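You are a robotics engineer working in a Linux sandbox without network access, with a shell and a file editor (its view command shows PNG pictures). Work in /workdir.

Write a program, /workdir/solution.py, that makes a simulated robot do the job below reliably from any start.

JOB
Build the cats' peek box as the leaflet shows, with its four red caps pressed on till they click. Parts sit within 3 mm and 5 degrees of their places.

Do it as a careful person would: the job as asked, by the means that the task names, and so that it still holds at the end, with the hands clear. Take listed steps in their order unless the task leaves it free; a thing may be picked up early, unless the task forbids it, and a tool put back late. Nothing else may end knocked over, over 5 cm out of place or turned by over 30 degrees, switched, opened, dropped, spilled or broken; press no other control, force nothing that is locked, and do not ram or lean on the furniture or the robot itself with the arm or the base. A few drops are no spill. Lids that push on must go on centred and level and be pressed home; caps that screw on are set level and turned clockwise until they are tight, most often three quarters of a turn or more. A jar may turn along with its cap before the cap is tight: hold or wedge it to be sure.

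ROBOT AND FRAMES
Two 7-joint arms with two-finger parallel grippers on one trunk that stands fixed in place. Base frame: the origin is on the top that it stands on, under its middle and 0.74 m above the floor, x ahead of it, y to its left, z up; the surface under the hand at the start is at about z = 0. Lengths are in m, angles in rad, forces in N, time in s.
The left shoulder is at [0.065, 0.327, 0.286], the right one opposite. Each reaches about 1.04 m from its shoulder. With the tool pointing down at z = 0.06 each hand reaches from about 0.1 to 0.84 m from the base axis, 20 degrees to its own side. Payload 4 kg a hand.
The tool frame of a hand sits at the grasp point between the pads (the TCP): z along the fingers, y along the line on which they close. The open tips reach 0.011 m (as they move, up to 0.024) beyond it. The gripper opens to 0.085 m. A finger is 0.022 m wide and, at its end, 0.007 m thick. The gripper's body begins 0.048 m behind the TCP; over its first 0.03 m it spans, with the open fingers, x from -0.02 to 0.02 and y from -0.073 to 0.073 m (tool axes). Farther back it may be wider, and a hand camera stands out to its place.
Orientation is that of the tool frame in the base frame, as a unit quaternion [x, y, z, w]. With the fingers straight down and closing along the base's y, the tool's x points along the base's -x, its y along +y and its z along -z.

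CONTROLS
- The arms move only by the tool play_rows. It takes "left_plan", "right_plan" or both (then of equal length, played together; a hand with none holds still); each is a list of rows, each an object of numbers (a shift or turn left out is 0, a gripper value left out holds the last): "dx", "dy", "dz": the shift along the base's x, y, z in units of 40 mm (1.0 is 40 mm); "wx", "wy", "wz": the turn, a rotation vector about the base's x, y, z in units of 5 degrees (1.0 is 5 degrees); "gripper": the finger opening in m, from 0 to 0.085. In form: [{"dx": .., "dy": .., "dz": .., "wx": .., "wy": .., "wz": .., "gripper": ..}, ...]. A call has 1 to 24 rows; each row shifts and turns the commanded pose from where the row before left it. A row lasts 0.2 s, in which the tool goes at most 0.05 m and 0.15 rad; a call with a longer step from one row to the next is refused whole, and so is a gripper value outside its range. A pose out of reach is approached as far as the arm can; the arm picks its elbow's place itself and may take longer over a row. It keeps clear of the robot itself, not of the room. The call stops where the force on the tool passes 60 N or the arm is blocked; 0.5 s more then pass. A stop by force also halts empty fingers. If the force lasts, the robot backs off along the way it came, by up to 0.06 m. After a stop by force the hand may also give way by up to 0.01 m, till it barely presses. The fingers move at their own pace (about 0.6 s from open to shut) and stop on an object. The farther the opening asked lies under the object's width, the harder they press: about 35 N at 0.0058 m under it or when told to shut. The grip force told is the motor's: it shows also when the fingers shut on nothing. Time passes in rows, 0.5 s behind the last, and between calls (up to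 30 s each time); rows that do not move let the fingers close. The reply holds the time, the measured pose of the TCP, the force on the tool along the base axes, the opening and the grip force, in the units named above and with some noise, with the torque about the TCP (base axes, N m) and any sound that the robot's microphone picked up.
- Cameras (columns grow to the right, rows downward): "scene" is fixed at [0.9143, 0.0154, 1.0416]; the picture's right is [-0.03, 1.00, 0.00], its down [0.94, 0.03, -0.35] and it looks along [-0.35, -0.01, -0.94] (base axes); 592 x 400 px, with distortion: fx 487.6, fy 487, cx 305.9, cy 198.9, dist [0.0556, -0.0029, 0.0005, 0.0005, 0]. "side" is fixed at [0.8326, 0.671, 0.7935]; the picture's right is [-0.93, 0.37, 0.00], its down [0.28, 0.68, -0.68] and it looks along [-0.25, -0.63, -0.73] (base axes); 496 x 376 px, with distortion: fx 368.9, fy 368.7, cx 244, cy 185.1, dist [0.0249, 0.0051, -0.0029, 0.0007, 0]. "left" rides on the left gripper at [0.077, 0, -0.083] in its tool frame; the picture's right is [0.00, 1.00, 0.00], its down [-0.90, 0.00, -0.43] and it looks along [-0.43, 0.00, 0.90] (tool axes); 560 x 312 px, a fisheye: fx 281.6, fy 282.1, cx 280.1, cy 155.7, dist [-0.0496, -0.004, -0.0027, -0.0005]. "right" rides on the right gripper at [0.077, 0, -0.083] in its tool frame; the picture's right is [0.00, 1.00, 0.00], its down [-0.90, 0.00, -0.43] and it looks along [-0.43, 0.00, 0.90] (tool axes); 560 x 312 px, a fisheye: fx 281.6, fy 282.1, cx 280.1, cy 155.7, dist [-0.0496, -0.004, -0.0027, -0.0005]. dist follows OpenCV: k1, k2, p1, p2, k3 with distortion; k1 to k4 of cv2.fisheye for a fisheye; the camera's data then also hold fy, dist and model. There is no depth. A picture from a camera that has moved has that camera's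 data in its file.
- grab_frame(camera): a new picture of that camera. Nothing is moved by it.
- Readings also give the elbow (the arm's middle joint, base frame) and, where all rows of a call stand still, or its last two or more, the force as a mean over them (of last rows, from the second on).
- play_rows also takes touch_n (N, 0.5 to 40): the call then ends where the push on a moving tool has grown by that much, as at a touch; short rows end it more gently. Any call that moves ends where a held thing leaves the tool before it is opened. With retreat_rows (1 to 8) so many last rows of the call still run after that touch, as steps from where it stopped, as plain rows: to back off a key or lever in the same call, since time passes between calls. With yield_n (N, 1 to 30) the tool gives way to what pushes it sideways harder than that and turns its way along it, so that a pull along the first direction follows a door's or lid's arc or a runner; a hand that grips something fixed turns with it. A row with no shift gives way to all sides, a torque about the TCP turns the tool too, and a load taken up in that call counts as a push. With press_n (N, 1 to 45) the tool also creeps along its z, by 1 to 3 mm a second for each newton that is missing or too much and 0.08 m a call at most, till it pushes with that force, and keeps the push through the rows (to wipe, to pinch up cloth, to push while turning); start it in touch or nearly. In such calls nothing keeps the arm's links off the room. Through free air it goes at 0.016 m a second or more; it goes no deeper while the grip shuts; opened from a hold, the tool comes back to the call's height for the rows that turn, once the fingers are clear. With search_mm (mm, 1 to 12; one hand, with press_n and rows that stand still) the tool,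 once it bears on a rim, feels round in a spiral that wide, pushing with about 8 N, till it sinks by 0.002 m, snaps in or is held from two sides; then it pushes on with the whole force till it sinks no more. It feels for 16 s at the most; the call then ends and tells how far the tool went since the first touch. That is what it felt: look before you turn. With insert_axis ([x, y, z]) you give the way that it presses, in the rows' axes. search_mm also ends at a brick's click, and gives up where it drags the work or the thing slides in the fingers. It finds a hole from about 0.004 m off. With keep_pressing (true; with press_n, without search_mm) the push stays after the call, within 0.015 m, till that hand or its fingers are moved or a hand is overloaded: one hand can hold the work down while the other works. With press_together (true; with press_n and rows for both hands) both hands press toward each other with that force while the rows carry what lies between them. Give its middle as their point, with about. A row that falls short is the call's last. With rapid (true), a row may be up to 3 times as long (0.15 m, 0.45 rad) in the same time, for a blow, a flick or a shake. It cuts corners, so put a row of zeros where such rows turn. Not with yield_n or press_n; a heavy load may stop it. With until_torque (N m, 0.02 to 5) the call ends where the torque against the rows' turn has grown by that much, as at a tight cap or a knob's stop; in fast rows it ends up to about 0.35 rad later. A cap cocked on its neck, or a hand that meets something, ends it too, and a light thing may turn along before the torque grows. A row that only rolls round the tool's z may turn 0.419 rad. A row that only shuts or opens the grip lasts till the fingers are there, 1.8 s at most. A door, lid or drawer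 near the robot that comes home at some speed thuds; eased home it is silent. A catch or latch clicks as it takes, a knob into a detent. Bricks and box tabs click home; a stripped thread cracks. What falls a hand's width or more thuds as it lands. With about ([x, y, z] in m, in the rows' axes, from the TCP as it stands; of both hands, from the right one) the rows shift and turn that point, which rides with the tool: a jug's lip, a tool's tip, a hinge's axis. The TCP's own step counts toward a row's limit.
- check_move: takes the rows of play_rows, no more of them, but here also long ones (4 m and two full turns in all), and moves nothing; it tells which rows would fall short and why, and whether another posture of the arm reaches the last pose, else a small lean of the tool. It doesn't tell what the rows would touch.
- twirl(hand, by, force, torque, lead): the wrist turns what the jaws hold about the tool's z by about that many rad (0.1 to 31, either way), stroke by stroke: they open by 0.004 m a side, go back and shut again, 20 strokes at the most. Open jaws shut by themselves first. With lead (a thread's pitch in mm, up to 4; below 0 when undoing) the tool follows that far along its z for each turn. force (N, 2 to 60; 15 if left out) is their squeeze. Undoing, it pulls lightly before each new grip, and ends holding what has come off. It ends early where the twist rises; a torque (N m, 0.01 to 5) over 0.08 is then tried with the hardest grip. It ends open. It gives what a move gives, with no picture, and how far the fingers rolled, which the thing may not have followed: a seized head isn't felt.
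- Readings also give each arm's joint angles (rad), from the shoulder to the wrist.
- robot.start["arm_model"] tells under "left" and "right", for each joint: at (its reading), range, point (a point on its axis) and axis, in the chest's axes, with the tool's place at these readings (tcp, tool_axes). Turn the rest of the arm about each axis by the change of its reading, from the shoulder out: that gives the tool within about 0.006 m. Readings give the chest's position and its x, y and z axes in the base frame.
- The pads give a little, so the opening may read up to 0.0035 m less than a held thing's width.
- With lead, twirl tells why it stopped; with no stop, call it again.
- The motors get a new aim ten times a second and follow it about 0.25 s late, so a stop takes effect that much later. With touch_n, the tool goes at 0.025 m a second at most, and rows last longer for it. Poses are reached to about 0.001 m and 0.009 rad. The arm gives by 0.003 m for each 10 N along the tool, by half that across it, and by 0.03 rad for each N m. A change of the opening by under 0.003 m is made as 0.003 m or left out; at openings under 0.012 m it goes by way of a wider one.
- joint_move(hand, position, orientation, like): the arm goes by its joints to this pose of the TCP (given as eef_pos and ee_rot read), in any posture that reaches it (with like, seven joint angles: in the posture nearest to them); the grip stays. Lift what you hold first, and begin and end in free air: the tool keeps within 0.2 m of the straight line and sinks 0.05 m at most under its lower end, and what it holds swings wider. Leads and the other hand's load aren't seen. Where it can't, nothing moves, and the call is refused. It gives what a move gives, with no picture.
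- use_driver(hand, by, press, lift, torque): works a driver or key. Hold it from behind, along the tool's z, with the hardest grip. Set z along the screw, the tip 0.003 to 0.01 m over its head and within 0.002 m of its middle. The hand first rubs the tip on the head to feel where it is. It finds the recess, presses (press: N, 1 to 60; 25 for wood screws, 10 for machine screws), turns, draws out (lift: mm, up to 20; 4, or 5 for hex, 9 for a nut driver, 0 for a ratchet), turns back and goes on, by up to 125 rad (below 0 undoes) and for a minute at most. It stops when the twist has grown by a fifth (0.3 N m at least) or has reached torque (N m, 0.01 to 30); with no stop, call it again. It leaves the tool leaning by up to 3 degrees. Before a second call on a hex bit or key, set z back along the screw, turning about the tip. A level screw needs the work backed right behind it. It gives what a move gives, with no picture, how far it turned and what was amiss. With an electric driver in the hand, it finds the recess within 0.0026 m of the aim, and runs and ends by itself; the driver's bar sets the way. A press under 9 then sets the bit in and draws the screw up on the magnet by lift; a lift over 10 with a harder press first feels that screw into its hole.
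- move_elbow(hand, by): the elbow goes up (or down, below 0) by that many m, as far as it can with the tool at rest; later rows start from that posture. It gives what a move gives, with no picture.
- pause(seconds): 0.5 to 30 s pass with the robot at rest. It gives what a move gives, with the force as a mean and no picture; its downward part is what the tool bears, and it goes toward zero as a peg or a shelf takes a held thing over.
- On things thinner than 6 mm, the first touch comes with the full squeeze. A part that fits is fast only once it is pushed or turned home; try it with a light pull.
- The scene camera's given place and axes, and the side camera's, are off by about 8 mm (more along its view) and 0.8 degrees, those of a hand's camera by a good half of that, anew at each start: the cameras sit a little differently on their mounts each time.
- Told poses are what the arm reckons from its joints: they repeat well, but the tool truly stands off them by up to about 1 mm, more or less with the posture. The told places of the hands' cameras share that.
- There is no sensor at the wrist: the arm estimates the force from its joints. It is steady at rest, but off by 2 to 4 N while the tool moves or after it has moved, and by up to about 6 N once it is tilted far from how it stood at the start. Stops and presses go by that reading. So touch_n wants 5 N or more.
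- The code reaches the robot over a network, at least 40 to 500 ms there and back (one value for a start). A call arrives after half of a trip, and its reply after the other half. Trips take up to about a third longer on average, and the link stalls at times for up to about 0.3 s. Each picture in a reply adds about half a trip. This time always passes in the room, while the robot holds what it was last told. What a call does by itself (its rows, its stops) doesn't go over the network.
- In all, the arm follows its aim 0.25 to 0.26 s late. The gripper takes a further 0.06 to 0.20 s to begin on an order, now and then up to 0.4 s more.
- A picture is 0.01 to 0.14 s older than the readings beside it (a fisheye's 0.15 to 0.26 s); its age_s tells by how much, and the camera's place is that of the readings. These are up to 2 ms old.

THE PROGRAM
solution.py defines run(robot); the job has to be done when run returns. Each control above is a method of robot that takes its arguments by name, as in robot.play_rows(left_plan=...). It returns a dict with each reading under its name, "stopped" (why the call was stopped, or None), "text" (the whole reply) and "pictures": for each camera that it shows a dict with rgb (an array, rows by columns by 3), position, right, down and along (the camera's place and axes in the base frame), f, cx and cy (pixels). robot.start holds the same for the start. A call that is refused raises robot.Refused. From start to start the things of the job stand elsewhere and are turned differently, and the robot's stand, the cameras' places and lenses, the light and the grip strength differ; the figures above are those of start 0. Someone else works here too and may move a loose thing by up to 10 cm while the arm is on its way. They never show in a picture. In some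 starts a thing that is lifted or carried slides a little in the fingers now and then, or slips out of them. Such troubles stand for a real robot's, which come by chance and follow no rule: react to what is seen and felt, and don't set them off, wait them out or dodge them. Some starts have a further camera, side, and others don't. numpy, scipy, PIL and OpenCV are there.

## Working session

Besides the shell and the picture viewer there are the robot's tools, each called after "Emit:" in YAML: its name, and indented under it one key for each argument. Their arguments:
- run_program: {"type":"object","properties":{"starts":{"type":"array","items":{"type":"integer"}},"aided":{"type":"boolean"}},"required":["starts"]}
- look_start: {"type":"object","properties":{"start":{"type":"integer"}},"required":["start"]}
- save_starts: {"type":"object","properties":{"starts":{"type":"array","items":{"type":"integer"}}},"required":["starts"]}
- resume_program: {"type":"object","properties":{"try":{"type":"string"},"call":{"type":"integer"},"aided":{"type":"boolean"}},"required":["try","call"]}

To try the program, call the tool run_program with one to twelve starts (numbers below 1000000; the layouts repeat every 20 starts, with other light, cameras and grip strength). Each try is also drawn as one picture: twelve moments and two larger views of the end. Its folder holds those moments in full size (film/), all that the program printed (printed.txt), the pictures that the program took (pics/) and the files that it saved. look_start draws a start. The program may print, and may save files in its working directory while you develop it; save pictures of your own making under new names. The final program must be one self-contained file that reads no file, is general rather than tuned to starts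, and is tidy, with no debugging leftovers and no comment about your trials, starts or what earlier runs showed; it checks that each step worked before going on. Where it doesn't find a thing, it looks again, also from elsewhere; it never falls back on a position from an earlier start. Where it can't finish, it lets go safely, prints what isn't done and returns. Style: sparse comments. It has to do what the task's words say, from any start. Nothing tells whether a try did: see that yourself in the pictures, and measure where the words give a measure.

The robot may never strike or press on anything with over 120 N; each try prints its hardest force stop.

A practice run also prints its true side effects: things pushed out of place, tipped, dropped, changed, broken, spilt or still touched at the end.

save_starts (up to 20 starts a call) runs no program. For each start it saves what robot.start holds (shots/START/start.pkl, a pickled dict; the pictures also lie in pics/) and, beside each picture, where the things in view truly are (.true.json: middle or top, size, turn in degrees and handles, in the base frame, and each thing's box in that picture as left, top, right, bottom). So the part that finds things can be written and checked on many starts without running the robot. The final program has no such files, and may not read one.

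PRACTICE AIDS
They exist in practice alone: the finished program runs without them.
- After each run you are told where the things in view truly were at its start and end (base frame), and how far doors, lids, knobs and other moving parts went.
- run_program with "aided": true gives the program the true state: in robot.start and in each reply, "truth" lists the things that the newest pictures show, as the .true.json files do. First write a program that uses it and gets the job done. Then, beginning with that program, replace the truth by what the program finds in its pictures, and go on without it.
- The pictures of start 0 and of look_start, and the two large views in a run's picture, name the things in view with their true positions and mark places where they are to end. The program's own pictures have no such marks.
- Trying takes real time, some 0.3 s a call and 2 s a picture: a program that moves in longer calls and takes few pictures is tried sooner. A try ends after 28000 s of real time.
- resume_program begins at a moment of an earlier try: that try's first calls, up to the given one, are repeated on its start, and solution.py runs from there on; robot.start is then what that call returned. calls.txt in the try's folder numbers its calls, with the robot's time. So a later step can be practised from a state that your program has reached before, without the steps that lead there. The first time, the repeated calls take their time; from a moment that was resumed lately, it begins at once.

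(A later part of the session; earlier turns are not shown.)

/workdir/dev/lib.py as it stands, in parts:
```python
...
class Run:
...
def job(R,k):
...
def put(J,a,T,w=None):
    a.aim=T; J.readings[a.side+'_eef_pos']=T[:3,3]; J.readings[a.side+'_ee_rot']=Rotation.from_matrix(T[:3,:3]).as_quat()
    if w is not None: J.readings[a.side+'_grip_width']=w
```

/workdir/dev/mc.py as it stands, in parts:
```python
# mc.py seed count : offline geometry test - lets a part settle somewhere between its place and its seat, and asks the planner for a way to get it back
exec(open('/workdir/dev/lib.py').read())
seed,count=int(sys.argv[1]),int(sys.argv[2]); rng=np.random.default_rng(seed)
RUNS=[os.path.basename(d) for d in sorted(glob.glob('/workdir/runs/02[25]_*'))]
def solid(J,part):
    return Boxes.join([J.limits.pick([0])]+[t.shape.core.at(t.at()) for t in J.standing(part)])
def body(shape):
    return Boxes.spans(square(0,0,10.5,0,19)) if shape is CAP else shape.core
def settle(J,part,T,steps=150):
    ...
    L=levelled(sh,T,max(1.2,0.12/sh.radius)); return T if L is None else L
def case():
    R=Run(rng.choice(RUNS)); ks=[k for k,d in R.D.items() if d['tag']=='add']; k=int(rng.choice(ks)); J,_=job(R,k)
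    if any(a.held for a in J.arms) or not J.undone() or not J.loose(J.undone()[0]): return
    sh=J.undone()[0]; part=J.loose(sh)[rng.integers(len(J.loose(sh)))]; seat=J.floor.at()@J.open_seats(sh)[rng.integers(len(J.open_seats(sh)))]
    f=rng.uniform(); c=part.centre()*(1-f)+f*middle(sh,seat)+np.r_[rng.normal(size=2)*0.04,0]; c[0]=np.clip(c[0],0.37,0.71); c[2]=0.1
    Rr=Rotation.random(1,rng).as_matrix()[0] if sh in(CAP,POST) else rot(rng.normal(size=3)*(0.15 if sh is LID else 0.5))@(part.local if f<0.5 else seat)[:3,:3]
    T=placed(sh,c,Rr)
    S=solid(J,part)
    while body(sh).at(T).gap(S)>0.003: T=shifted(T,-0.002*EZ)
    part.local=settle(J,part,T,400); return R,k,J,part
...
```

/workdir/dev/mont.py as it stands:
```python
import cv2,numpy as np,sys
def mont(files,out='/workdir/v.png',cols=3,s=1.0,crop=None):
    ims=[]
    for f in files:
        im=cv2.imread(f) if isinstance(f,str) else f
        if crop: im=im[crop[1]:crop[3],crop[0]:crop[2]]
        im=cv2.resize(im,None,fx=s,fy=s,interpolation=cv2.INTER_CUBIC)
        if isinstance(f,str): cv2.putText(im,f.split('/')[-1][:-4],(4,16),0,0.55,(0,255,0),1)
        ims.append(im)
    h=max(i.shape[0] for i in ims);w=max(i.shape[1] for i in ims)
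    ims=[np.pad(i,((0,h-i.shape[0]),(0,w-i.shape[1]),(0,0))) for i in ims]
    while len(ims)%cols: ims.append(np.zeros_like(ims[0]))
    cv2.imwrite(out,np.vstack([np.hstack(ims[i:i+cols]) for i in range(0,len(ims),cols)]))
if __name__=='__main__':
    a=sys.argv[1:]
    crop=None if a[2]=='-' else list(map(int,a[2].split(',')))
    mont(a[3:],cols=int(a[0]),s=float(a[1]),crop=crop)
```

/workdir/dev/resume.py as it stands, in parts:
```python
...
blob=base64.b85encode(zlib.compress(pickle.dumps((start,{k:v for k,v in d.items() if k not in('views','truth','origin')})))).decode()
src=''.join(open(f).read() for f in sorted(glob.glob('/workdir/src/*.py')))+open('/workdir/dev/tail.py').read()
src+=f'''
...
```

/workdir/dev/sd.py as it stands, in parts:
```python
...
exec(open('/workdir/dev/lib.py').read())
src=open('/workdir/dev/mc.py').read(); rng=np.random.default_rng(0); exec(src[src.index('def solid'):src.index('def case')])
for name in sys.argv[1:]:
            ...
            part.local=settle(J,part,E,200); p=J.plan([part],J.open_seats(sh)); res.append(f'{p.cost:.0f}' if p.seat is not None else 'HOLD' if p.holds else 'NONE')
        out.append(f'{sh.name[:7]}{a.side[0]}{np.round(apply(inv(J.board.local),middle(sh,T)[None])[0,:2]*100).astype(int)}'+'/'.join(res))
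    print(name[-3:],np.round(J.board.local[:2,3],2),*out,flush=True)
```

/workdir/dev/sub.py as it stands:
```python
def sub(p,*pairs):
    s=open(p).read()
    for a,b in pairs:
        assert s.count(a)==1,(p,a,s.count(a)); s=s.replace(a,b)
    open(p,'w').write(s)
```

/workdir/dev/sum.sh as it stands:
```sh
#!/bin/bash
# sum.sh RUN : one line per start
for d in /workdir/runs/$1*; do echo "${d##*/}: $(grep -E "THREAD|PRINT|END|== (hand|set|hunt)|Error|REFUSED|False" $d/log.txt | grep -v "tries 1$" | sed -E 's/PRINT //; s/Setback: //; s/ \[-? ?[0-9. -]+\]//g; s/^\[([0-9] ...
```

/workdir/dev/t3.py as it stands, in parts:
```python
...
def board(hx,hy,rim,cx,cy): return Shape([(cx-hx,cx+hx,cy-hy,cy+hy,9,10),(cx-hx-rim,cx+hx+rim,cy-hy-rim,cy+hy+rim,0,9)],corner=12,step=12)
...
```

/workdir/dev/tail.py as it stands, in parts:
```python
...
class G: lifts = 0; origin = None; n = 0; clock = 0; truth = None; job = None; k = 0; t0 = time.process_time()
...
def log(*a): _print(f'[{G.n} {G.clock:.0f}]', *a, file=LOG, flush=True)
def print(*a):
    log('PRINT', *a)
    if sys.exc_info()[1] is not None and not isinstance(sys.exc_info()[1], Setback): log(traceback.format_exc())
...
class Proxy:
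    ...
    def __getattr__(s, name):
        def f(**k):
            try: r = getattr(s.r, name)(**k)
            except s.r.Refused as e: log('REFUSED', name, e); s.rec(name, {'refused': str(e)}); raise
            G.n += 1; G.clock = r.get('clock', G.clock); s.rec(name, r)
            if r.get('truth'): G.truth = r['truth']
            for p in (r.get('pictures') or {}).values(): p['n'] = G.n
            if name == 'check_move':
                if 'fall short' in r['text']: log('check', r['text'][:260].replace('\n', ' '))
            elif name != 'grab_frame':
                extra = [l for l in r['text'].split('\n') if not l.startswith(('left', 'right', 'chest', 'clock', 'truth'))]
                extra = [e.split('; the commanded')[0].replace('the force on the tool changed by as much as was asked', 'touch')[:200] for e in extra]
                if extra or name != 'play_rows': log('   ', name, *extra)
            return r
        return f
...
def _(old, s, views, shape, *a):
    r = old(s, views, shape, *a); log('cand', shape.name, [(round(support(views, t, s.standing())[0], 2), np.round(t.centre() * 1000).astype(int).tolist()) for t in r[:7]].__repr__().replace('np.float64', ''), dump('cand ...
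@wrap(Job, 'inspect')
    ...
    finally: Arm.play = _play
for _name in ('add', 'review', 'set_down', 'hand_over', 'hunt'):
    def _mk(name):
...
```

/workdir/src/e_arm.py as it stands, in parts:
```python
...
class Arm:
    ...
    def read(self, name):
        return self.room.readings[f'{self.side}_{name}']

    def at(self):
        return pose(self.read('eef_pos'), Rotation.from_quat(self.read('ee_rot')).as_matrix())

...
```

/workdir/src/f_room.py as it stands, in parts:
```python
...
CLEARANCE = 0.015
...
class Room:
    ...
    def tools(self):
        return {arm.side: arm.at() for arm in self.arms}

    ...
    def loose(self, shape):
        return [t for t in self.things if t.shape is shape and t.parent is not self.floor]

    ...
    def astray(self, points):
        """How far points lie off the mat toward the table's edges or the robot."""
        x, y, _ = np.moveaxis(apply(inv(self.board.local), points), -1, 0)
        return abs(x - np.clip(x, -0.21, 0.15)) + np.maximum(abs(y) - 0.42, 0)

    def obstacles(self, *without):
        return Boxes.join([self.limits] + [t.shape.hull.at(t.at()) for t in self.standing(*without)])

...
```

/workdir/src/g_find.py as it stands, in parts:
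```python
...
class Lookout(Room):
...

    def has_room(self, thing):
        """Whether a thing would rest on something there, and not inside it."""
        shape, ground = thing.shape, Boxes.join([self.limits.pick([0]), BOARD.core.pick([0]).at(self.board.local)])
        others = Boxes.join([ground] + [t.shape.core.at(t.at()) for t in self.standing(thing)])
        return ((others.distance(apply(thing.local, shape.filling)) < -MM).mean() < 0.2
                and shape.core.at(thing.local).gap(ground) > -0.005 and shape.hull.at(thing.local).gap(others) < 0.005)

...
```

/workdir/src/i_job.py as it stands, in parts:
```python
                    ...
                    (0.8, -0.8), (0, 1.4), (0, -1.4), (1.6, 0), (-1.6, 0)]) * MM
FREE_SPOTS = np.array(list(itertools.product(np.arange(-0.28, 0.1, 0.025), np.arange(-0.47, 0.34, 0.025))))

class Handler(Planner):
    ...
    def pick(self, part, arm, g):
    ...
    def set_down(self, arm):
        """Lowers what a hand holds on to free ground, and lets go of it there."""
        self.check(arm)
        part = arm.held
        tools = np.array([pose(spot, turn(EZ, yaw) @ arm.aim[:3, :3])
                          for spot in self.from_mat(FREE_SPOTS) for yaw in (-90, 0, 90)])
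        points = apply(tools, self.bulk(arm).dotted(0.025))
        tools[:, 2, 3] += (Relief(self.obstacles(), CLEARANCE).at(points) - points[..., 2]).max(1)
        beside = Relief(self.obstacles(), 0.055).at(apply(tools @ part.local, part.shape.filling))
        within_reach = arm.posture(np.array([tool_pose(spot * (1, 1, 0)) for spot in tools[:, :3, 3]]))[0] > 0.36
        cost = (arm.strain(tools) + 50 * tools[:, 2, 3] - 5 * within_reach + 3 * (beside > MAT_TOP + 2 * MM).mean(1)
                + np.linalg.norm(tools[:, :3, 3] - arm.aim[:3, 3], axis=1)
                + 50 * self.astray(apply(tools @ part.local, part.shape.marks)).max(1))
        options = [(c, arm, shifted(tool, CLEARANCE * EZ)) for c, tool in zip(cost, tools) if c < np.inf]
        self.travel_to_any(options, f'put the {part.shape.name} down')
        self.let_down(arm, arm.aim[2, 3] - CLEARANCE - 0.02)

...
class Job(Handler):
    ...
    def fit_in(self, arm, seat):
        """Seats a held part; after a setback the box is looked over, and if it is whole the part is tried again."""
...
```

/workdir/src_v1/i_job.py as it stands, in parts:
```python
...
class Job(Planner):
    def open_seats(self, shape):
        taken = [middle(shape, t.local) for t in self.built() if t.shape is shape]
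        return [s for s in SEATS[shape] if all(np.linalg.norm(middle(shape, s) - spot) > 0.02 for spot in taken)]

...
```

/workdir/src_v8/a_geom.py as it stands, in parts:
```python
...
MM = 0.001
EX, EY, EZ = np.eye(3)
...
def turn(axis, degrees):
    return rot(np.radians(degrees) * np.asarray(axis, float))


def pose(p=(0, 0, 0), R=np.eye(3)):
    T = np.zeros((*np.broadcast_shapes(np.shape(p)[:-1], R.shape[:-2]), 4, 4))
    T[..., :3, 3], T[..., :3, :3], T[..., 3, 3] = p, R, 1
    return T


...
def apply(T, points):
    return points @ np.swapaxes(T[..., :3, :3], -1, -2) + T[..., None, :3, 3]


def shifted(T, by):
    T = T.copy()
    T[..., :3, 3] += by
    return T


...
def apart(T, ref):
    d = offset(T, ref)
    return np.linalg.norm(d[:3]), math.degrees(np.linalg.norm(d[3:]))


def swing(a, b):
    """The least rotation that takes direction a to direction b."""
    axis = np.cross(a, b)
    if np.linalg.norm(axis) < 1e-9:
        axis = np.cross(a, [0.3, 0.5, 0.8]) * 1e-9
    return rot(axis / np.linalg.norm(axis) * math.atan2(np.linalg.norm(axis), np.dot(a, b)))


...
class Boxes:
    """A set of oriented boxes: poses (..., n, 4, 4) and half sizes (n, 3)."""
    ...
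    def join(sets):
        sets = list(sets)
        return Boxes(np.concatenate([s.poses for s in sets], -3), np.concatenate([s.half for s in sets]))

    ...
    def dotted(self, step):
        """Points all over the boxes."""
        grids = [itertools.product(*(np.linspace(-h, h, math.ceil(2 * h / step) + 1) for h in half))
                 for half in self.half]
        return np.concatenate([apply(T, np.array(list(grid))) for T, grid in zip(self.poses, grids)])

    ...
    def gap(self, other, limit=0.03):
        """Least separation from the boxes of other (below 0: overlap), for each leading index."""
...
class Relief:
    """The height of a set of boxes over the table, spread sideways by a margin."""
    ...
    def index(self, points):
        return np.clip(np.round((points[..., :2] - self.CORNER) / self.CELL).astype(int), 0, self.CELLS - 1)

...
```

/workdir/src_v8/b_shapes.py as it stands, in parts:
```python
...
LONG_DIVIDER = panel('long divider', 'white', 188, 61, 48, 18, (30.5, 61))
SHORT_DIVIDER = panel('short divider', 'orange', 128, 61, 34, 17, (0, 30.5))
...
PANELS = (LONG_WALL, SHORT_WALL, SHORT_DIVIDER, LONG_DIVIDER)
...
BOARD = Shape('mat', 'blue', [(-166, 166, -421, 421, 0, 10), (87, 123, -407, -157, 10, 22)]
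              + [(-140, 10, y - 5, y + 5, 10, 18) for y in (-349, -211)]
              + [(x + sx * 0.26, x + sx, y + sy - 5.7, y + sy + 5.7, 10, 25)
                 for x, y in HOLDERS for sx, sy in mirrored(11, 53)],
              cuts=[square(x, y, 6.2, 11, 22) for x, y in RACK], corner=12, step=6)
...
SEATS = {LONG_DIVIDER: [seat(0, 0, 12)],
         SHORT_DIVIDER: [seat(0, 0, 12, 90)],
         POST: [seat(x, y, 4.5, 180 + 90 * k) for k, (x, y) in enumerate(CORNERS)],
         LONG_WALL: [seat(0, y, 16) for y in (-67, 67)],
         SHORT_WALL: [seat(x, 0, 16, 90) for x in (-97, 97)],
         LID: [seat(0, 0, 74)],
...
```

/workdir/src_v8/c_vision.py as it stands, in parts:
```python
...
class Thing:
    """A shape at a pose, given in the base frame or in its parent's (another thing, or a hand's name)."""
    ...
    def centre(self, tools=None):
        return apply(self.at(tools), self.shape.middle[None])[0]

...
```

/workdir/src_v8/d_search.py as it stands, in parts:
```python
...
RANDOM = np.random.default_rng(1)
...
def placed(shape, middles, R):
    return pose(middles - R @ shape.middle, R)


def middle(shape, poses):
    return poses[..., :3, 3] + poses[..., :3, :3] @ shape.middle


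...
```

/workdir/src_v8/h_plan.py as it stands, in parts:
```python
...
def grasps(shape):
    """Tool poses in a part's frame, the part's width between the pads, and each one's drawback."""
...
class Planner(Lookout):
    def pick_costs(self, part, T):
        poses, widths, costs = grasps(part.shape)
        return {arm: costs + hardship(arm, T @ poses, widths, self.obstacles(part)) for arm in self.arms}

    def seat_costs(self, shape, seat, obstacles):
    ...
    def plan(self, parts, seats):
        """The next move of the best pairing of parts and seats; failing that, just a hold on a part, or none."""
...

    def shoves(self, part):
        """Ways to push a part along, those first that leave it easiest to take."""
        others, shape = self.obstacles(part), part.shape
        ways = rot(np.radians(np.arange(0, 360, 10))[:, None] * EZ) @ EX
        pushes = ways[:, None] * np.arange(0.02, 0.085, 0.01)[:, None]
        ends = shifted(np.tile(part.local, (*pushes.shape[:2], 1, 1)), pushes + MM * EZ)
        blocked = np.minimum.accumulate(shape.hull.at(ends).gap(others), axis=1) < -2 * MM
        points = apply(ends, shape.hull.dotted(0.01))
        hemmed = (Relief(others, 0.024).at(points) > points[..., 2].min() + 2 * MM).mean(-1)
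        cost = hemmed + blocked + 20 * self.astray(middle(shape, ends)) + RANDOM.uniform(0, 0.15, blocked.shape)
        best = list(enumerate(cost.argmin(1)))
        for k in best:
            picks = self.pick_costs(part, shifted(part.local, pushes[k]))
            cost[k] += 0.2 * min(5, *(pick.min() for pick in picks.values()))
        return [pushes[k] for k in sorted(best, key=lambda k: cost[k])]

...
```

```bash
cd /workdir && python - <<'EOF'
exec(open('dev/sub.py').read())
sub('src/i_job.py',
("""        options = [(c, arm, shifted(tool, CLEARANCE * EZ)) for c, tool in zip(cost, tools) if c < np.inf]
""","""        for _ in range(12):
            best = tools[cost.argmin()]
            if self.retrievable(part.shape, best @ part.local):
                break
            cost += 4 * (np.linalg.norm(tools - best, axis=(1, 2)) < 0.08)
        options = [(c, arm, shifted(tool, CLEARANCE * EZ)) for c, tool in zip(cost, tools) if c < np.inf]
"""),
("np.arange(-0.28, 0.1, 0.025)","np.arange(-0.23, 0.1, 0.025)"))
sub('src/h_plan.py',
("""    def shoves(self, part):
""","""    def retrievable(self, shape, T):
        \"\"\"Whether a part that is let go of at a pose could be fitted from there, whichever way it topples.\"\"\"
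        ground = Relief(self.obstacles())
        for face in [n for n in (T[:3, 1], -T[:3, 1]) if n[2] > -0.3] if shape in PANELS else [EZ]:
            lying = placed(shape, middle(shape, T) - 0.035 * face, swing(face, EZ) @ T[:3, :3])
            points = apply(lying, shape.hull.dotted(0.01))
            part = Thing(shape, shifted(lying, (ground.at(points) - points[:, 2]).max() * EZ))
            if self.plan([part], self.open_seats(shape)).seat is None:
                return False
        return True

    def shoves(self, part):
"""),
("""        cost = hemmed + blocked + 20 * self.astray(middle(shape, ends)) + RANDOM.uniform(0, 0.15, blocked.shape)
        best = list(enumerate(cost.argmin(1)))
""","""        astray = self.astray(middle(shape, ends))
        cost = hemmed + blocked + 20 * astray + RANDOM.uniform(0, 0.15, blocked.shape)
        best = [k for k in enumerate(cost.argmin(1)) if astray[k] <= max(self.astray(part.centre()[None])[0], 0.03)]
"""))
EOF
ls -d runs/035_*33[01258] runs/037_*34[0269] | xargs -n1 basename | OMP_NUM_THREADS=1 timeout 560 xargs -P 2 -n1 python dev/sd.py
```

```text
330 [0.53 0.08] short dl[-20 -32]6/6 postr[-21  18]4/2 long wal[-21 -32]6/6 short wl[-21 -32]HOLD/HOLD lidr[ -8 -22]0 capl[-20 -35]1
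331 [ 0.53 -0.02] short dl[-18   4]6/6 postr[-18  -7]5/5 long wal[-18   1]4/6 short wl[-18 -17]HOLD/4 lidr[ -8 -22]0 capr[-18  -2]1
332 [ 0.53 -0.02] short dl[-21  -9]6/5 postr[-18  13]4/4 long wal[-18   0]NONE/5 short wl[-21 -22]5/HOLD lidr[ -8 -22]0 capr[-18  10]2
335 [ 0.48 -0.02] short dl[-21 -29]6/7 postr[10 16]5/3 long wal[-21 -33]6/7 short wl[-21 -29]6/HOLD lidr[ -6 -22]0 capr[ -3 -42]1
338 [ 0.53 -0.02] short dl[-18  16]6/6 postr[-18  16]5/7 long wal[-18  16]4/6 short wl[-18  13]HOLD/4 lidr[ -8 -22]0 capr[ -8 -42]2
340 [0.53 0.08] short dl[-18  -2]6/6 postr[-18  -9]5/5 long wal[-18   0]NONE/6 short wl[-20 -27]5/HOLD lidr[ -8 -22]0 capl[-20 -29]1
346 [0.53 0.13] short dl[-18   1]6/6 postr[-18  13]4/4 long wal[-11  15]4/4 short wl[-13  15]4/5 lidl[ -6 -22]0 capl[-21 -39]1
342 [0.53 0.08] short dl[-18   3]6/6 postr[-18   3]5/5 long wal[-18   0]5/6 short wl[-18 -10]4/NONE lidr[ -6 -22]0 capl[-21 -34]1
349 [ 0.53 -0.02] short dl[-20 -27]6/5 postr[-18  -7]5/5 long wal[-21 -24]6/5 short wl[-20 -27]5/HOLD lidr[ -8 -22]0 capr[  2 -42]1
```

```bash
cd /workdir && cat > dev/sd2.py <<'EOF'
exec(open('/workdir/dev/lib.py').read())
src=open('/workdir/dev/mc.py').read(); rng=np.random.default_rng(0); exec(src[src.index('def solid'):src.index('def case')])
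for arg in sys.argv[1:]:
    name,want=arg.split(':'); R=Run(name)
    for k,d in R.D.items():
        held=[n for n,T,p in d['things'] if p in('left','right')]
        if d['tag']!='gauge' or held!=[want]: continue
        J,_=job(R,k); a=next(a for a in J.arms if a.held); part=a.held; sh=part.shape
        J.check=lambda *a: None; J.travel=lambda arm,T: put(J,arm,T); J.let_down=lambda *a: None; t=time.time(); J.set_down(a); print('set_down cpu',time.time()-t)
        T=part.at(J.tools()); a.held=part.parent=None; S=solid(J,part)
        while body(sh).at(T).gap(S)>0.002: T=shifted(T,-0.001*EZ)
        for s in (-1,1):
            part.local=settle(J,part,shifted(T@pose((0,0,0),turn(EX,s*80)),0.003*EZ),200); p=J.plan([part],J.open_seats(sh))
            print(arg,np.round(part.centre()*1000),'x',part.local[:3,0],'n',part.local[:3,1],p.cost,p.seat is not None,'leaflet',J.limits.poses[1][:3,3])
            P,W,C=grasps(sh)
            for arm,c in J.pick_costs(part,part.local).items():
                print('   ',arm.side,[(round(c[g],1),int(P[g][0,3]*1000),round(W[g]*1000),int(P[g][0,0]*1.1)) for g in np.argsort(c)[:14] if c[g]<np.inf].__repr__().replace('np.float64',''),np.isfinite(c).sum())
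        break
EOF
python dev/sd2.py "035_start330:short wall" "035_start332:long wall" "037_start342:short wall"
```

```text
set_down cpu 2.3618838787078857
035_start330:short wall [ 291. -242.    2.] x [ 0.08  1.   -0.  ] n [-0.  0. -1.] 2.4333638747052335 False leaflet [ 0.13 -0.04  0.07]
    left [((2.4), 0, 36, 0)] 1
    right [] 0
035_start330:short wall [ 349. -250.    9.] x [0.02 1.   0.  ] n [-0.23  0.    0.97] 2.230731427372806 False leaflet [ 0.13 -0.04  0.07]
    left [((2.2), 0, 36, 0), ((2.2), 0, 36, 0), ((2.5), 0, 36, 0), ((2.5), 0, 36, 0), ((2.8), 0, 37, 0), ((2.8), 0, 37, 0), ((4.0), 0, 36, 0)] 7
    right [((2.8), 0, 37, 0)] 1
set_down cpu 4.219916582107544
035_start332:long wall [326. -14.   2.] x [-0.06 -1.    0.  ] n [ 0. -0.  1.] 5.650683864975065 True leaflet [0.11 0.05 0.07]
    left [((2.0), 0, 62, 0), ((2.0), 0, 62, 0)] 2
    right [((2.0), 0, 62, 0), ((2.0), 0, 62, 0)] 2
035_start332:long wall [380. -22.  12.] x [-0.05 -1.   -0.  ] n [ 0. -0. -1.] 5.637131155126738 True leaflet [0.11 0.05 0.07]
    left [((2.0), 0, 62, 0), ((2.0), 0, 62, 0)] 2
    right [((2.0), 0, 62, 0), ((2.0), 0, 62, 0)] 2
set_down cpu 6.12650990486145
037_start342:short wall [378. -22.  12.] x [ 0.03 -1.   -0.  ] n [ 0.  0. -1.] 4.395873814374839 True leaflet [0.12 0.04 0.07]
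    left [((1.3), 50, 57, 1), ((1.4), 40, 57, 1), ((1.7), 50, 57, -1), ((1.7), 40, 57, -1), ((2.1), 0, 36, 0), ((2.1), 0, 36, 0), ((2.4), 40, 57, 1), ((3.4), 40, 57, -1)] 8
    right [((1.3), 50, 57, 1), ((1.4), 40, 57, 1), ((1.5), 50, 57, -1), ((1.6), 40, 57, -1), ((2.1), 0, 36, 0), ((2.1), 0, 36, 0), ((2.9), 40, 57, -1), ((3.2), 40, 57, 1)] 8
037_start342:short wall [322. -22.   2.] x [-0.05 -1.   -0.  ] n [ 0. -0.  1.] 2.0963270620334296 False leaflet [0.12 0.04 0.07]
    left [((2.1), 0, 36, 0)] 1
    right [((2.1), 0, 36, 0)] 1
```

```bash
cd /workdir && python - <<'EOF'
exec(open('dev/sub.py').read())
sub('src/i_job.py',
("""        for _ in range(12):
            best = tools""","""        for _ in range(40):
            best = tools"""),
("cost += 4 * (np.linalg.norm(tools - best, axis=(1, 2)) < 0.08)","cost += 10 * (np.linalg.norm(tools - best, axis=(1, 2)) < 0.06)"))
sub('dev/sd.py',("J.set_down(a)\n","t=time.time(); J.set_down(a); t=time.time()-t\n"),("+'/'.join(res))","+'/'.join(res)+f'({t:.0f}s)')"))
EOF
ls -d runs/035_*33[01258] runs/037_*34[0269] | xargs -n1 basename | OMP_NUM_THREADS=1 timeout 560 xargs -P 2 -n1 python dev/sd.py
```

```text
330 [0.53 0.08] short dl[-20 -32]6/6(2s) postr[-21  18]4/2(1s) long wal[-21 -32]6/6(3s) short wl[-21 -32]HOLD/HOLD(2s) lidr[ -8 -22]0(1s) capl[-20 -35]1(4s)
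331 [ 0.53 -0.02] short dl[-18   4]6/6(2s) postr[-18  -7]5/5(1s) long wal[-18   1]4/6(3s) short wl[-15 -15]4/4(13s) lidr[ -8 -22]0(1s) capr[-18  -2]1(4s)
332 [ 0.53 -0.02] short dl[-21  -9]6/5(2s) postr[-18  13]4/4(1s) long wal[-18   0]NONE/5(4s) short wl[-21 -22]5/HOLD(10s) lidr[ -8 -22]0(1s) capr[-18  10]2(4s)
335 [ 0.48 -0.02] short dl[-21 -29]6/7(2s) postr[10 16]5/3(1s) long wal[-21 -33]6/7(4s) short wl[-21 -29]6/HOLD(3s) lidr[ -6 -22]0(1s) capr[ -3 -42]1(4s)
338 [ 0.53 -0.02] short dl[-18  16]6/6(3s) postr[-18  16]5/7(1s) long wal[-18  16]4/6(5s) short wl[-18  13]HOLD/4(3s) lidr[ -8 -22]0(1s) capr[ -8 -42]2(4s)
340 [0.53 0.08] short dl[-18  -2]6/6(2s) postr[-18  -9]5/5(1s) long wal[-18   0]NONE/6(3s) short wl[-20 -27]5/HOLD(8s) lidr[ -8 -22]0(1s) capl[-20 -29]1(4s)
346 [0.53 0.13] short dl[-18   1]6/6(2s) postr[-18  13]4/4(1s) long wal[-11  15]4/4(3s) short wl[-13  15]4/5(3s) lidl[ -6 -22]0(1s) capl[-21 -39]1(3s)
342 [0.53 0.08] short dl[-18   3]6/6(2s) postr[-18   3]5/5(1s) long wal[-18   0]5/6(4s) short wl[-18  -9]HOLD/4(8s) lidr[ -6 -22]0(1s) capl[-21 -34]1(4s)
349 [ 0.53 -0.02] short dl[-20 -27]6/5(2s) postr[-18  -7]5/5(1s) long wal[-21 -24]6/5(4s) short wl[-20 -27]5/HOLD(3s) lidr[ -8 -22]0(1s) capr[  2 -42]1(3s)
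```

```bash
cd /workdir && sed -n 130,223p src/d_search.py; python - <<'EOF'
exec(open('/workdir/dev/lib.py').read())
R=Run('038_start353')
for k in (38,46):
    J,_=job(R,k); part=J.loose(SHORT_DIVIDER)[0]; print(part.centre()*1000, J.board.local[2,3], J.floor.local[2,3], J.limits.poses[1][:3,3])
    for dz in (0,0.5,1,2):
        print(dz,[(a.side,np.isfinite(c).sum(),c.min()) for a,c in J.pick_costs(part,shifted(part.local,dz*MM*EZ)).items()])
EOF
```

```text
        return np.concatenate([edges.scores(shape, part, blur, points) for part in parts]) + 0.6 * tint(poses)

    ground, drawn = Relief(solids), []
    for _ in range(8 if tumbled else 4):
        draws = 20000
        if tumbled:
            R = Rotation.random(draws, RANDOM).as_matrix()
        else:
            rests = np.array(resting_turns(shape))
            R = rot(RANDOM.uniform(0, 2 * math.pi, (draws, 1)) * EZ) @ rests[RANDOM.integers(len(rests), size=draws)]
        seen_at = shape.filling[RANDOM.integers(len(shape.filling), size=draws)] - shape.middle
        poses = placed(shape, field.draw(draws) - np.einsum('nij,nj->ni', R, seen_at), R)
        if not tumbled:
            poses[:, 2, 3] = np.quantile(ground.at(apply(poses, shape.filling)), 0.9, axis=1) - lowest(shape, R)
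        poses = poses[(poses[:, 2, 3] + lowest(shape, R) > -0.004)
                      & (abs(middle(shape, poses) - centre)[:, :2] < reach).all(1)]
        liking = tint(poses) + RANDOM.uniform(0, 0.1, len(poses))
        if len(poses):
            drawn.append(poses[liking >= max(np.sort(liking)[-4000:][0], liking.max() - 0.35)])
    if not drawn:
        return []
    poses = np.concatenate(drawn)
    scores = score(poses, 2.0, 50)
    for kept, size, blur in ((120, 4, 2.0), (70, 3, 2.0), (50, 2.5, 1.0), (30, 2, 1.0), (20, 1.5, 1.0), (14, 1, 1.0)):
        poses = np.repeat(poses[distinct(shape, poses, scores, kept, 0.009)], 24, 0)
        freedom = np.ones(6) if tumbled or size < 2.2 else np.array([1, 1, 0, 0, 0, 1])
        jolt = RANDOM.normal(size=(len(poses), 6)) * freedom * size * MM * RANDOM.uniform(0.3, 1.3, (len(poses), 1))
        jolt[::24] = 0
        poses = placed(shape, middle(shape, poses) + jolt[:, :3],
                       rot(jolt[:, 3:] * 1.5 / shape.radius) @ poses[:, :3, :3])
        scores = score(poses, blur, 90)
    return list(poses[distinct(shape, poses, scores, count, 0.014)])


def slides(views, part, scene):
    """The likeliest poses of a held part that may have slid and swung between the pads, or spun on its knob."""
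    shape, edges, poses = part.shape, EdgeField(views, scene), part.local[None]
    for copies, size, blur, kept, room in ((3000, 1, 2.0, 30, 0.004), (40, 0.25, 1.0, 5, 0.002)):
        poses = np.repeat(poses, copies, 0)
        jolts = RANDOM.normal(size=(len(poses), 7)) * RANDOM.uniform(0.05, 1, (len(poses), 1)) * size
        slips = jolts[:, :6] * sigma(7, 0.3, 9, 0.3, 16, 0.3)
        spins = jolts[:, 6:] * EZ * math.radians(8) * (shape is LID)
        poses = pose(slips[:, :3], rot(slips[:, 3:])) @ poses @ pose(R=rot(spins))
        scores = edges.scores(shape, views[0].tools[part.parent] @ poses, blur, 120)
        poses = poses[distinct(shape, poses, scores, kept, room)]
    return poses


def lookalikes(shape, T):
    """The poses in which a part fills the same space but differs in its details."""
    if shape is POST:
        about = np.array([0, 0, 0.0405])
        turns = [turn(EX, flip) @ turn(EZ, 90 * k) for flip in (0, 180) for k in range(4)]
    elif shape is CAP:
        about = shape.middle
        turns = [turn(EZ, 360 * k / count) @ turn(EX, 30 * ring)
                 for ring, count in enumerate((1, 6, 10, 12, 10, 6, 1)) for k in range(count)]
    else:
        about = shape.middle
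        turns = [np.eye(3)] + [turn(EX, 180)] * (shape in (LONG_DIVIDER, SHORT_DIVIDER))
    return [T @ pose(about - R @ about, R) for R in turns]


def merit(views, thing, scene):
    share, seen = support(views, thing, scene)
    return (share - 0.4) * seen


def levelled(shape, T, within):
    """The pose with its slight tilt taken out, if that is under so many degrees."""
    up = max((R[2] for R in resting_turns(shape)), key=lambda up: T[2, :3] @ up)
    if shape is CAP and abs(T[2, 2]) < 0.7:
        up = unit(T[2, :3] * (1, 1, 0))
    if T[2, :3] @ up < math.cos(math.radians(within)):
        return None
    return placed(shape, middle(shape, T), swing(T[:3, :3] @ up, EZ) @ T[:3, :3])


def refine(views, thing, scene):
    """Fits a loose thing, in the best of its lookalike poses and level if it is all but so; gives its support."""
    shape = thing.shape
    fit(views, [thing], {thing: ANYHOW}, scene, (2.5, 1.8, 1.3, 1))
    if support(views, thing, scene)[0] < 0.35:
        return 0
    trials = [Thing(shape, T) for T in lookalikes(shape, thing.local)]
    trials = sorted(trials, key=lambda trial: -merit(views, trial, scene))[:4]
    for trial in trials:
        fit(views, [trial], {trial: ANYHOW}, scene, (1.6, 1.3, 1, 0.8))
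    thing.local = max(trials, key=lambda trial: merit(views, trial, scene)).local
    level = levelled(shape, thing.local, max(1.2, 0.12 / shape.radius))
    if level is not None:
        thing.local = level
        fit(views, [thing], {thing: sigma(3, 3, 3, 0.05, 0.05, 4)}, scene, (1.3, 1, 0.8))
    return support(views, thing, scene)[0]
[ 222.99 -208.32    2.24] 0.00012518744240057832 0.010048841973049054 [0.17 0.09 0.07]
0 [('left', np.int64(0), np.float64(inf)), ('right', np.int64(0), np.float64(inf))]
0.5 [('left', np.int64(0), np.float64(inf)), ('right', np.int64(0), np.float64(inf))]
1 [('left', np.int64(0), np.float64(inf)), ('right', np.int64(0), np.float64(inf))]
2 [('left', np.int64(0), np.float64(inf)), ('right', np.int64(0), np.float64(inf))]
[ 186.62 -224.94    1.43] 0.00012518744240057832 0.010059461595438123 [0.17 0.09 0.07]
0 [('left', np.int64(0), np.float64(inf)), ('right', np.int64(0), np.float64(inf))]
0.5 [('left', np.int64(0), np.float64(inf)), ('right', np.int64(0), np.float64(inf))]
1 [('left', np.int64(0), np.float64(inf)), ('right', np.int64(0), np.float64(inf))]
2 [('left', np.int64(0), np.float64(inf)), ('right', np.int64(0), np.float64(inf))]
```

```bash
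cd /workdir && python - <<'EOF'
exec(open('dev/sub.py').read())
sub('src/g_find.py',
("""    def has_room(self, thing):
        \"\"\"Whether a thing would rest on something there, and not inside it.\"\"\"
        shape, ground = thing.shape, Boxes.join([self.limits.pick([0]), BOARD.core.pick([0]).at(self.board.local)])
""","""    def ground(self):
        return Boxes.join([self.limits.pick([0]), BOARD.core.pick([0]).at(self.board.local)])

    def has_room(self, thing):
        \"\"\"Whether a thing would rest on something there, and not inside it.\"\"\"
        shape, ground = thing.shape, self.ground()
"""))
sub('src/h_plan.py',
("""        poses, widths, costs = grasps(part.shape)
        return {arm: costs""","""        poses, widths, costs = grasps(part.shape)
        T = shifted(T, max(-part.shape.core.at(T).gap(self.ground()), 0) * EZ)
        return {arm: costs"""))
EOF
ls -d runs/035_*33[01258] runs/037_*34[0269] | xargs -n1 basename | OMP_NUM_THREADS=1 timeout 560 xargs -P 2 -n1 python dev/sd.py
```

```text
330 [0.53 0.08] short dl[-20 -32]6/6(2s) postr[-21  18]4/2(1s) long wal[-21 -32]6/6(3s) short wl[-21 -32]HOLD/HOLD(2s) lidr[ -8 -22]0(1s) capl[-20 -35]1(3s)
331 [ 0.53 -0.02] short dl[-18   4]6/6(2s) postr[-18  -7]5/5(1s) long wal[-18   1]4/6(3s) short wl[-15 -15]4/4(13s) lidr[ -8 -22]0(1s) capr[-18  -2]1(4s)
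332 [ 0.53 -0.02] short dl[-21  -9]6/5(2s) postr[-18  13]4/4(1s) long wal[-18   0]NONE/5(4s) short wl[-21 -22]5/HOLD(10s) lidr[ -8 -22]0(1s) capr[-18  10]2(4s)
335 [ 0.48 -0.02] short dl[-21 -29]6/7(2s) postr[10 16]5/3(1s) long wal[-21 -33]6/7(4s) short wl[-21 -29]6/HOLD(3s) lidr[ -6 -22]0(1s) capr[ -3 -42]1(4s)
338 [ 0.53 -0.02] short dl[-18  16]6/6(3s) postr[-18  16]5/7(1s) long wal[-18  16]4/6(5s) short wl[-18  13]HOLD/4(3s) lidr[ -8 -22]0(1s) capr[ -8 -42]2(3s)
340 [0.53 0.08] short dl[-18  -2]6/6(2s) postr[-18  -9]5/5(1s) long wal[-18   0]NONE/6(3s) short wl[-20 -27]5/HOLD(8s) lidr[ -8 -22]0(1s) capl[-20 -29]1(3s)
346 [0.53 0.13] short dl[-18   1]6/5(2s) postr[-18  13]4/4(1s) long wal[-11  15]4/4(3s) short wl[-13  15]4/5(3s) lidl[ -6 -22]0(1s) capl[-21 -39]1(3s)
342 [0.53 0.08] short dl[-18   3]6/6(2s) postr[-18   3]5/5(1s) long wal[-18   0]4/6(3s) short wl[-18  -9]HOLD/4(8s) lidr[ -6 -22]0(1s) capl[-21 -34]1(4s)
349 [ 0.53 -0.02] short dl[-20 -27]6/5(2s) postr[-18  -7]5/5(1s) long wal[-21 -24]6/4(4s) short wl[-20 -27]5/HOLD(3s) lidr[ -8 -22]0(1s) capr[  2 -42]1(3s)
```

```bash
cd /workdir && cat > /tmp/dbg.py <<'EOF'
exec(open('/workdir/dev/lib.py').read())
R=Run('035_start330')
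for k,d in R.D.items():
    held=[n for n,T,p in d['things'] if p in('left','right')]
    if d['tag']!='gauge' or held!=['short wall']: continue
    J,_=job(R,k); a=next(a for a in J.arms if a.held); part=a.held; sh=part.shape
    old=J.plan
    def plan(parts,seats):
        p=old(parts,seats); P,W,C=grasps(sh); print(np.round(parts[0].centre()*1000),parts[0].local[:3,0],p.cost,p.seat is not None,[(a.side,P[g][:3,3]*1000,P[g][:3,2],W[g]*1000) for a,g in p.holds]); return p
    J.plan=plan
    J.check=lambda *a: None; J.travel=lambda arm,T: put(J,arm,T); J.let_down=lambda *a: None; J.set_down(a); print(part.centre(J.tools()), part.at(J.tools())[:3,:3])
    break
EOF
python /tmp/dbg.py
```

```text
[ 360. -240.   27.] [ 0.  1. -0.] 4.24399179241439 True [('left', array([-20. ,  17.4,  28.5]), array([-0., -1., -0.]), np.float64(57.0)), ('right', array([30.  ,  0.  , 62.92]), array([ 0.,  0., -1.]), np.float64(5.0))]
[ 290. -241.   34.] [-0.01  1.   -0.  ] 4.723530850132594 True [('left', array([-50. , -17.4,  28.5]), array([0., 1., 0.]), np.float64(57.0)), ('right', array([30.  ,  0.  , 62.92]), array([ 0.,  0., -1.]), np.float64(5.0))]
[ 0.32 -0.24  0.04] [[-0.01 -1.   -0.01]
 [ 1.   -0.01 -0.01]
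 [ 0.01 -0.01  1.  ]]
```

```bash
cd /workdir && python - <<'EOF'
exec(open('dev/sub.py').read())
sub('src/h_plan.py',
("""        ground = Relief(self.obstacles())
        for face in [n for n in (T[:3, 1], -T[:3, 1]) if n[2] > -0.3] if shape in PANELS else [EZ]:
            lying = placed(shape, middle(shape, T) - 0.035 * face, swing(face, EZ) @ T[:3, :3])
            points = apply(lying, shape.hull.dotted(0.01))
            part = Thing(shape, shifted(lying, (ground.at(points) - points[:, 2]).max() * EZ))
            if self.plan([part], self.open_seats(shape)).seat is None:
                return False
""","""        ground = Relief(BOARD.hull.at(self.board.local))
        rolls = np.array([turn(EX, roll) for roll in (range(-15, 16, 3) if shape in PANELS else [0])])
        for face in [n for n in (T[:3, 1], -T[:3, 1]) if n[2] > -0.3] if shape in PANELS else [EZ]:
            lying = placed(shape, middle(shape, T) - 0.033 * face, swing(face, EZ) @ T[:3, :3] @ rolls)
            points = apply(lying, shape.hull.dotted(0.005))
            rises = (ground.at(points) - points[..., 2]).max(1)
            part = Thing(shape, shifted(lying[rises.argmin()], rises.min() * EZ))
            if (shape.hull.at(part.local).gap(self.obstacles()) < -2 * MM
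                    or self.plan([part], self.open_seats(shape)).seat is None):
                return False
"""))
EOF
python /tmp/dbg.py | cut -c1-120; ls -d runs/035_*33[01258] runs/037_*34[0269] | xargs -n1 basename | OMP_NUM_THREADS=1 timeout 560 xargs -P 2 -n1 python dev/sd.py
```

```text
[396. 389.  24.] [-1.  0.  0.] 3.974978738890344 True [('left', array([50. , 12.2, 28.5]), array([-0., -1., -0.]), np.fl
[396. 323.  23.] [-1.   -0.01 -0.  ] 3.8702699762225494 True [('left', array([ 50. , -12.2,  28.5]), array([0., 1., 0.])
[0.4  0.36 0.05] [[-1.    0.01  0.01]
 [-0.01 -1.   -0.01]
 [ 0.01 -0.01  1.  ]]
330 [0.53 0.08] short dl[ 9 18]4/4(5s) postr[-21  18]4/2(1s) long wal[ 9 25]3/4(4s) short wl[-13  28]5/5(2s) lidr[ -8 -22]0(0s) capl[-20 -35]1(3s)
331 [ 0.53 -0.02] short dl[10 17]3/4(8s) postr[-18  -7]5/5(1s) long wal[ 9 23]3/3(8s) short wl[ 9 18]4/4(8s) lidr[ -8 -22]0(1s) capr[-18  -2]1(4s)
332 [ 0.53 -0.02] short dl[-18   3]6/6(4s) postr[-18  13]4/4(1s) long wal[-18   0]NONE/5(4s) short wl[-11  28]HOLD/5(11s) lidr[ -8 -22]0(1s) capr[-18  10]2(4s)
335 [ 0.48 -0.02] short dl[10 18]3/4(4s) postr[10 16]5/3(1s) long wal[-21 -33]6/7(4s) short wl[-6 36]4/4(5s) lidr[ -6 -22]0(1s) capr[ -3 -42]1(3s)
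338 [ 0.53 -0.02] short dl[-23 -30]6/5(3s) postr[-18  16]5/7(1s) long wal[ 9 21]4/4(4s) short wl[-13  28]4/4(5s) lidr[ -8 -22]0(1s) capr[ -8 -42]2(4s)
340 [0.53 0.08] short dl[-18  -2]6/6(2s) postr[-18  -9]5/5(1s) long wal[-18   0]NONE/6(4s) short wl[-13  28]5/5(8s) lidr[ -8 -22]0(1s) capl[-20 -29]1(3s)
342 [0.53 0.08] short dl[ 9 21]4/3(9s) postr[-18   3]5/5(1s) long wal[10 25]3/4(5s) short wl[-13  28]4/5(6s) lidr[ -6 -22]0(1s) capl[-21 -34]1(3s)
346 [0.53 0.13] short dl[ 9 21]4/4(8s) postr[-18  13]4/4(1s) long wal[10 25]3/4(6s) short wl[-13  28]4/5(4s) lidl[ -6 -22]0(1s) capl[-21 -39]1(3s)
349 [ 0.53 -0.02] short dl[10 18]4/4(7s) postr[-18  -7]5/5(1s) long wal[ 9 23]3/3(6s) short wl[-11  26]3/4(10s) lidr[ -8 -22]0(1s) capr[  2 -42]1(3s)
```

```bash
cd /workdir && cat > dev/exp_upto_short.py <<'EOF'

_undone = Job.undone
Job.undone = lambda s: [x for x in _undone(s) if x in (LONG_DIVIDER, SHORT_DIVIDER)]
EOF
python - <<'EOF'
exec(open('dev/sub.py').read())
sub('dev/tail.py',("for _name in ('add', 'review', 'set_down',","for _name in ('add', 'review', 'put_back', 'set_down',"),
("                if extra or name != 'play_rows': log('   ', name, *extra)\n","                extra = [e for e in extra if not e.startswith(('hardest press', 'stops so far'))]\n                if name == 'move_elbow': extra += [k, r[k['hand'] + '_elbow']]\n                if extra or name != 'play_rows': log('   ', name, *extra)\n"))
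sub('dev/sum.sh',("== (hand|set|hunt)|","== (hand|set|hunt|put)|leant|passed its limit|"))
EOF
python dev/resume.py 038_start353 21 dev/exp_upto_short.py
```

```text
resume 038_start353 call 119
```

Emit:
resume_program:
  try: "038_start353"
  call: 119
  aided: true

```text
start 353: the program ran to its end; ended at 333 s after 50 calls; force stops 0; side effects: none; picture: runs/040_start353/film.png
truly, at the start (base frame, m): corner post middle [0.519, -0.409, 0.013], turned -5.0 degrees; corner post middle [0.635, -0.239, 0.053], turned 90.0 degrees; corner post middle [0.635, -0.173, 0.053], turned 0.0 degrees; corner post middle [0.709, 0.165, 0.042], turned -86.0 degrees; long wall middle [0.455, 0.355, 0.038], turned 90.0 degrees; short wall middle [0.555, 0.355, 0.039], turned 90.0 degrees; long wall middle [0.405, 0.355, 0.038], turned 90.0 degrees; short wall middle [0.505, 0.355, 0.039], turned 90.0 degrees; long divider middle [0.655, 0.355, 0.04], turned 90.0 degrees; short divider middle [0.605, 0.355, 0.041], turned 90.0 degrees; peek box lid middle [0.405, -0.275, 0.033], turned 90.0 degrees; post cap middle [0.577, -0.126, 0.02], turned -104.0 degrees; post cap middle [0.648, 0.05, 0.02], turned 90.0 degrees; post cap middle [0.696, 0.078, 0.02], turned -130.0 degrees; post cap middle [0.651, 0.09, 0.02], turned -177.0 degrees; peek box leaflet middle [0.239, 0.089, 0.133], turned 89.0 degrees
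truly, at the end (base frame, m): corner post middle [0.519, -0.409, 0.013], turned -5.0 degrees; corner post middle [0.635, -0.239, 0.053], turned 90.0 degrees; corner post middle [0.635, -0.173, 0.053], turned 0.0 degrees; corner post middle [0.709, 0.165, 0.042], turned -86.0 degrees; long wall middle [0.455, 0.355, 0.038], turned 90.0 degrees; short wall middle [0.555, 0.355, 0.039], turned 90.0 degrees; long wall middle [0.405, 0.355, 0.038], turned 90.0 degrees; short wall middle [0.505, 0.355, 0.039], turned 90.0 degrees; long divider middle [0.5, 0.08, 0.052], turned 90.0 degrees; short divider middle [0.5, 0.08, 0.053], turned -180.0 degrees; peek box lid middle [0.405, -0.275, 0.033], turned 90.0 degrees; post cap middle [0.577, -0.126, 0.02], turned -104.0 degrees; post cap middle [0.648, 0.05, 0.02], turned 90.0 degrees; post cap middle [0.696, 0.078, 0.02], turned -130.0 degrees; post cap middle [0.651, 0.09, 0.02], turned -177.0 degrees; tea towel middle [0.75, -0.702, 0.142], its own corners [[0.917, -0.815, 0.14], [0.915, -0.811, 0.142], [0.908, -0.812, 0.143], [0.904, -0.812, 0.146]], 27% lying open
```

```bash
cd /workdir && python - <<'EOF'
exec(open('/workdir/dev/lib.py').read())
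r=Run('038_start353').R[126][1]
open('dev/exp_pb.py','w').write(open('dev/exp_upto_short.py').read()+f'''
def _survey(s):
    arm = s.arms[0]; arm.origin = pose({r['left_eef_pos']}, Rotation.from_quat({r['left_ee_rot']}).as_matrix()) @ arm.held.local
    G.seat = min((SEATS[SHORT_DIVIDER][0] @ w for w in SHORT_DIVIDER.alike), key=lambda T: apart(s.floor.at() @ T, arm.held.at(s.tools()))[1])
    s.surveyed = True
    s.fit_in(arm, G.seat)
Job.survey = _survey
''')
EOF
python dev/resume.py 038_start353 22 dev/exp_pb.py
```

```text
resume 038_start353 call 132
```

Emit:
resume_program:
  try: "038_start353"
  call: 132
  aided: true

```text
start 353: the program ran to its end; ended at 514 s after 141 calls; force stops 0; side effects: none; picture: runs/041_start353/film.png
truly, at the start (base frame, m): corner post middle [0.519, -0.409, 0.013], turned -5.0 degrees; corner post middle [0.635, -0.239, 0.053], turned 90.0 degrees; corner post middle [0.635, -0.173, 0.053], turned 0.0 degrees; corner post middle [0.709, 0.165, 0.042], turned -86.0 degrees; long wall middle [0.455, 0.355, 0.038], turned 90.0 degrees; short wall middle [0.555, 0.355, 0.039], turned 90.0 degrees; long wall middle [0.405, 0.355, 0.038], turned 90.0 degrees; short wall middle [0.505, 0.355, 0.039], turned 90.0 degrees; long divider middle [0.655, 0.355, 0.04], turned 90.0 degrees; short divider middle [0.605, 0.355, 0.041], turned 90.0 degrees; peek box lid middle [0.405, -0.275, 0.033], turned 90.0 degrees; post cap middle [0.577, -0.126, 0.02], turned -104.0 degrees; post cap middle [0.648, 0.05, 0.02], turned 90.0 degrees; post cap middle [0.696, 0.078, 0.02], turned -130.0 degrees; post cap middle [0.651, 0.09, 0.02], turned -177.0 degrees; peek box leaflet middle [0.239, 0.089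, 0.133], turned 89.0 degrees
truly, at the end (base frame, m): corner post middle [0.519, -0.409, 0.013], turned -5.0 degrees; corner post middle [0.635, -0.239, 0.053], turned 90.0 degrees; corner post middle [0.635, -0.173, 0.053], turned 0.0 degrees; corner post middle [0.709, 0.165, 0.042], turned -86.0 degrees; long wall middle [0.455, 0.355, 0.038], turned 90.0 degrees; short wall middle [0.555, 0.355, 0.039], turned 90.0 degrees; long wall middle [0.405, 0.355, 0.038], turned 90.0 degrees; short wall middle [0.505, 0.355, 0.039], turned 90.0 degrees; long divider middle [0.5, 0.08, 0.052], turned 90.0 degrees; short divider middle [0.5, 0.08, 0.053], turned 180.0 degrees; peek box lid middle [0.405, -0.275, 0.033], turned 90.0 degrees; post cap middle [0.577, -0.126, 0.02], turned -104.0 degrees; post cap middle [0.648, 0.05, 0.02], turned 90.0 degrees; post cap middle [0.696, 0.078, 0.02], turned -130.0 degrees; post cap middle [0.651, 0.09, 0.02], turned -177.0 degrees; tea towel middle [0.75, -0.702, 0.142], its own corners [[0.917, -0.815, 0.14], [0.915, -0.811, 0.142], [0.908, -0.812, 0.143], [0.904, -0.812, 0.146]], 27% lying open
```

```bash
cd /workdir; grep -v "lower\|gauge" runs/041_start353/log.txt | cut -c1-200; python dev/resume.py 038_start350 33 dev/exp_upto_short.py
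```

```text
[6 279] register 0.57 [ 0.1  0.3 -0.1  0. ]
[6 279] PRINT Setback: a part of the box looks out of place
[6 279]       lift [79.21 79.08]
[7 282] == review  #2
[22 300]     move_elbow {'hand': 'right', 'by': 0.053112556261033395} [0.32, -0.349, 0.6162]
[27 306] register 0.65 [-0.   0.6  0.1  0.1]
[27 306] sits long divider False [-0.9  0.  -0.7 -0.8  0.3  0.5] misfit 2.7 [  0.27 436.26] lead 1 true[-6.9 -0.  -0.7] yaw90.0 tilt15 #3
[27 306] == put_back  #4
[32 319] PRINT Setback: the box has come apart
[32 319] == review  #5
[40 334]     move_elbow {'hand': 'right', 'by': 0.02638085467945195} [0.259, -0.159, 0.615]
[50 354] register 0.85 [ 0.5  0.  -0.1 -0. ]
[61 377] cand long divider [((0.73), [493, 79, 52]), ((0.72), [493, 79, 53])] #6
[61 377] inspect long divider True +3 0.73 19 [500  79  23] z[-0.25 -0.    0.97] yaw-90 true[ 0.2  1.1 -0.5] yaw90.0 tilt15 #7
[61 377] == add long divider #8
[61 377] PLAN long divider 0.05 [500  79  23] z[-0.25 -0.    0.97] yaw-90 seat [ 0.  0. 12.] left [20  0 67] z[ 0.  0. -1.] yaw-0 lean 15 0 cpu 0.9 #9
[67 394] take left err [ 0.55 -0.29  0.43 -0.14 -0.18  0.13] true[ 0.6  1.4 -0.4] yaw90.0 tilt15
[68 395]    width 0.0048 26.5 [-1.6, 0.3, 1.1]
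[84 415] THREAD long divider 4 tries 1
[90 429] register 0.83 [ 0.   0.1 -0.3 -0. ]
[90 429] sits long divider True [ 0.1  0.1 -0.   0.  -0.1  0. ] misfit 0.2 [  0.82 269.79] lead -1 true[-0.1  0.5 -0.6] yaw90.0 tilt0 #13
[90 429] == add short divider #14
[96 441] inspect short divider True +2 0.79 19 [605 354  11] z[0. 0. 1.] yaw90 true[-0.4  1.  -0.3] yaw90.0 tilt0 #15
[96 441] PLAN short divider 0.05 [605 354  11] z[0. 0. 1.] yaw90 seat [ 0.  0. 12.] left [-30   0  67] z[ 0.  0. -1.] yaw180 lean 0 0 cpu 0.5 #16
[101 449] take left err [ 0.4   0.13  0.15  0.01 -0.05 -0.15] true[-0.3  0.6 -0.3] yaw90.0 tilt0
[102 450]    width 0.0048 27.0 [-2.1, -1.5, 0.8]
[120 478] THREAD short divider 61 tries 1
[125 484] THREAD short divider 30 tries 1
[130 491] THREAD short divider 4 tries 1
[134 495] register 0.77 [ 0.   0.8 -0.1 -0. ]
[134 495] sits short divider True [-0.4  0.2  0.3 -0.1 -0.  -0.2] misfit 0.7 [  0.81 252.06] lead 7 true[0.2 0.  0.5] yaw180.0 tilt0 #22
[138 504]     move_elbow {'hand': 'right', 'by': 0.0494226531903762} [0.2819, -0.362, 0.642]
[141 514] PRINT The peek box is built.
[141 514] END cpu 26 MB 194
resume 038_start350 call 206
```

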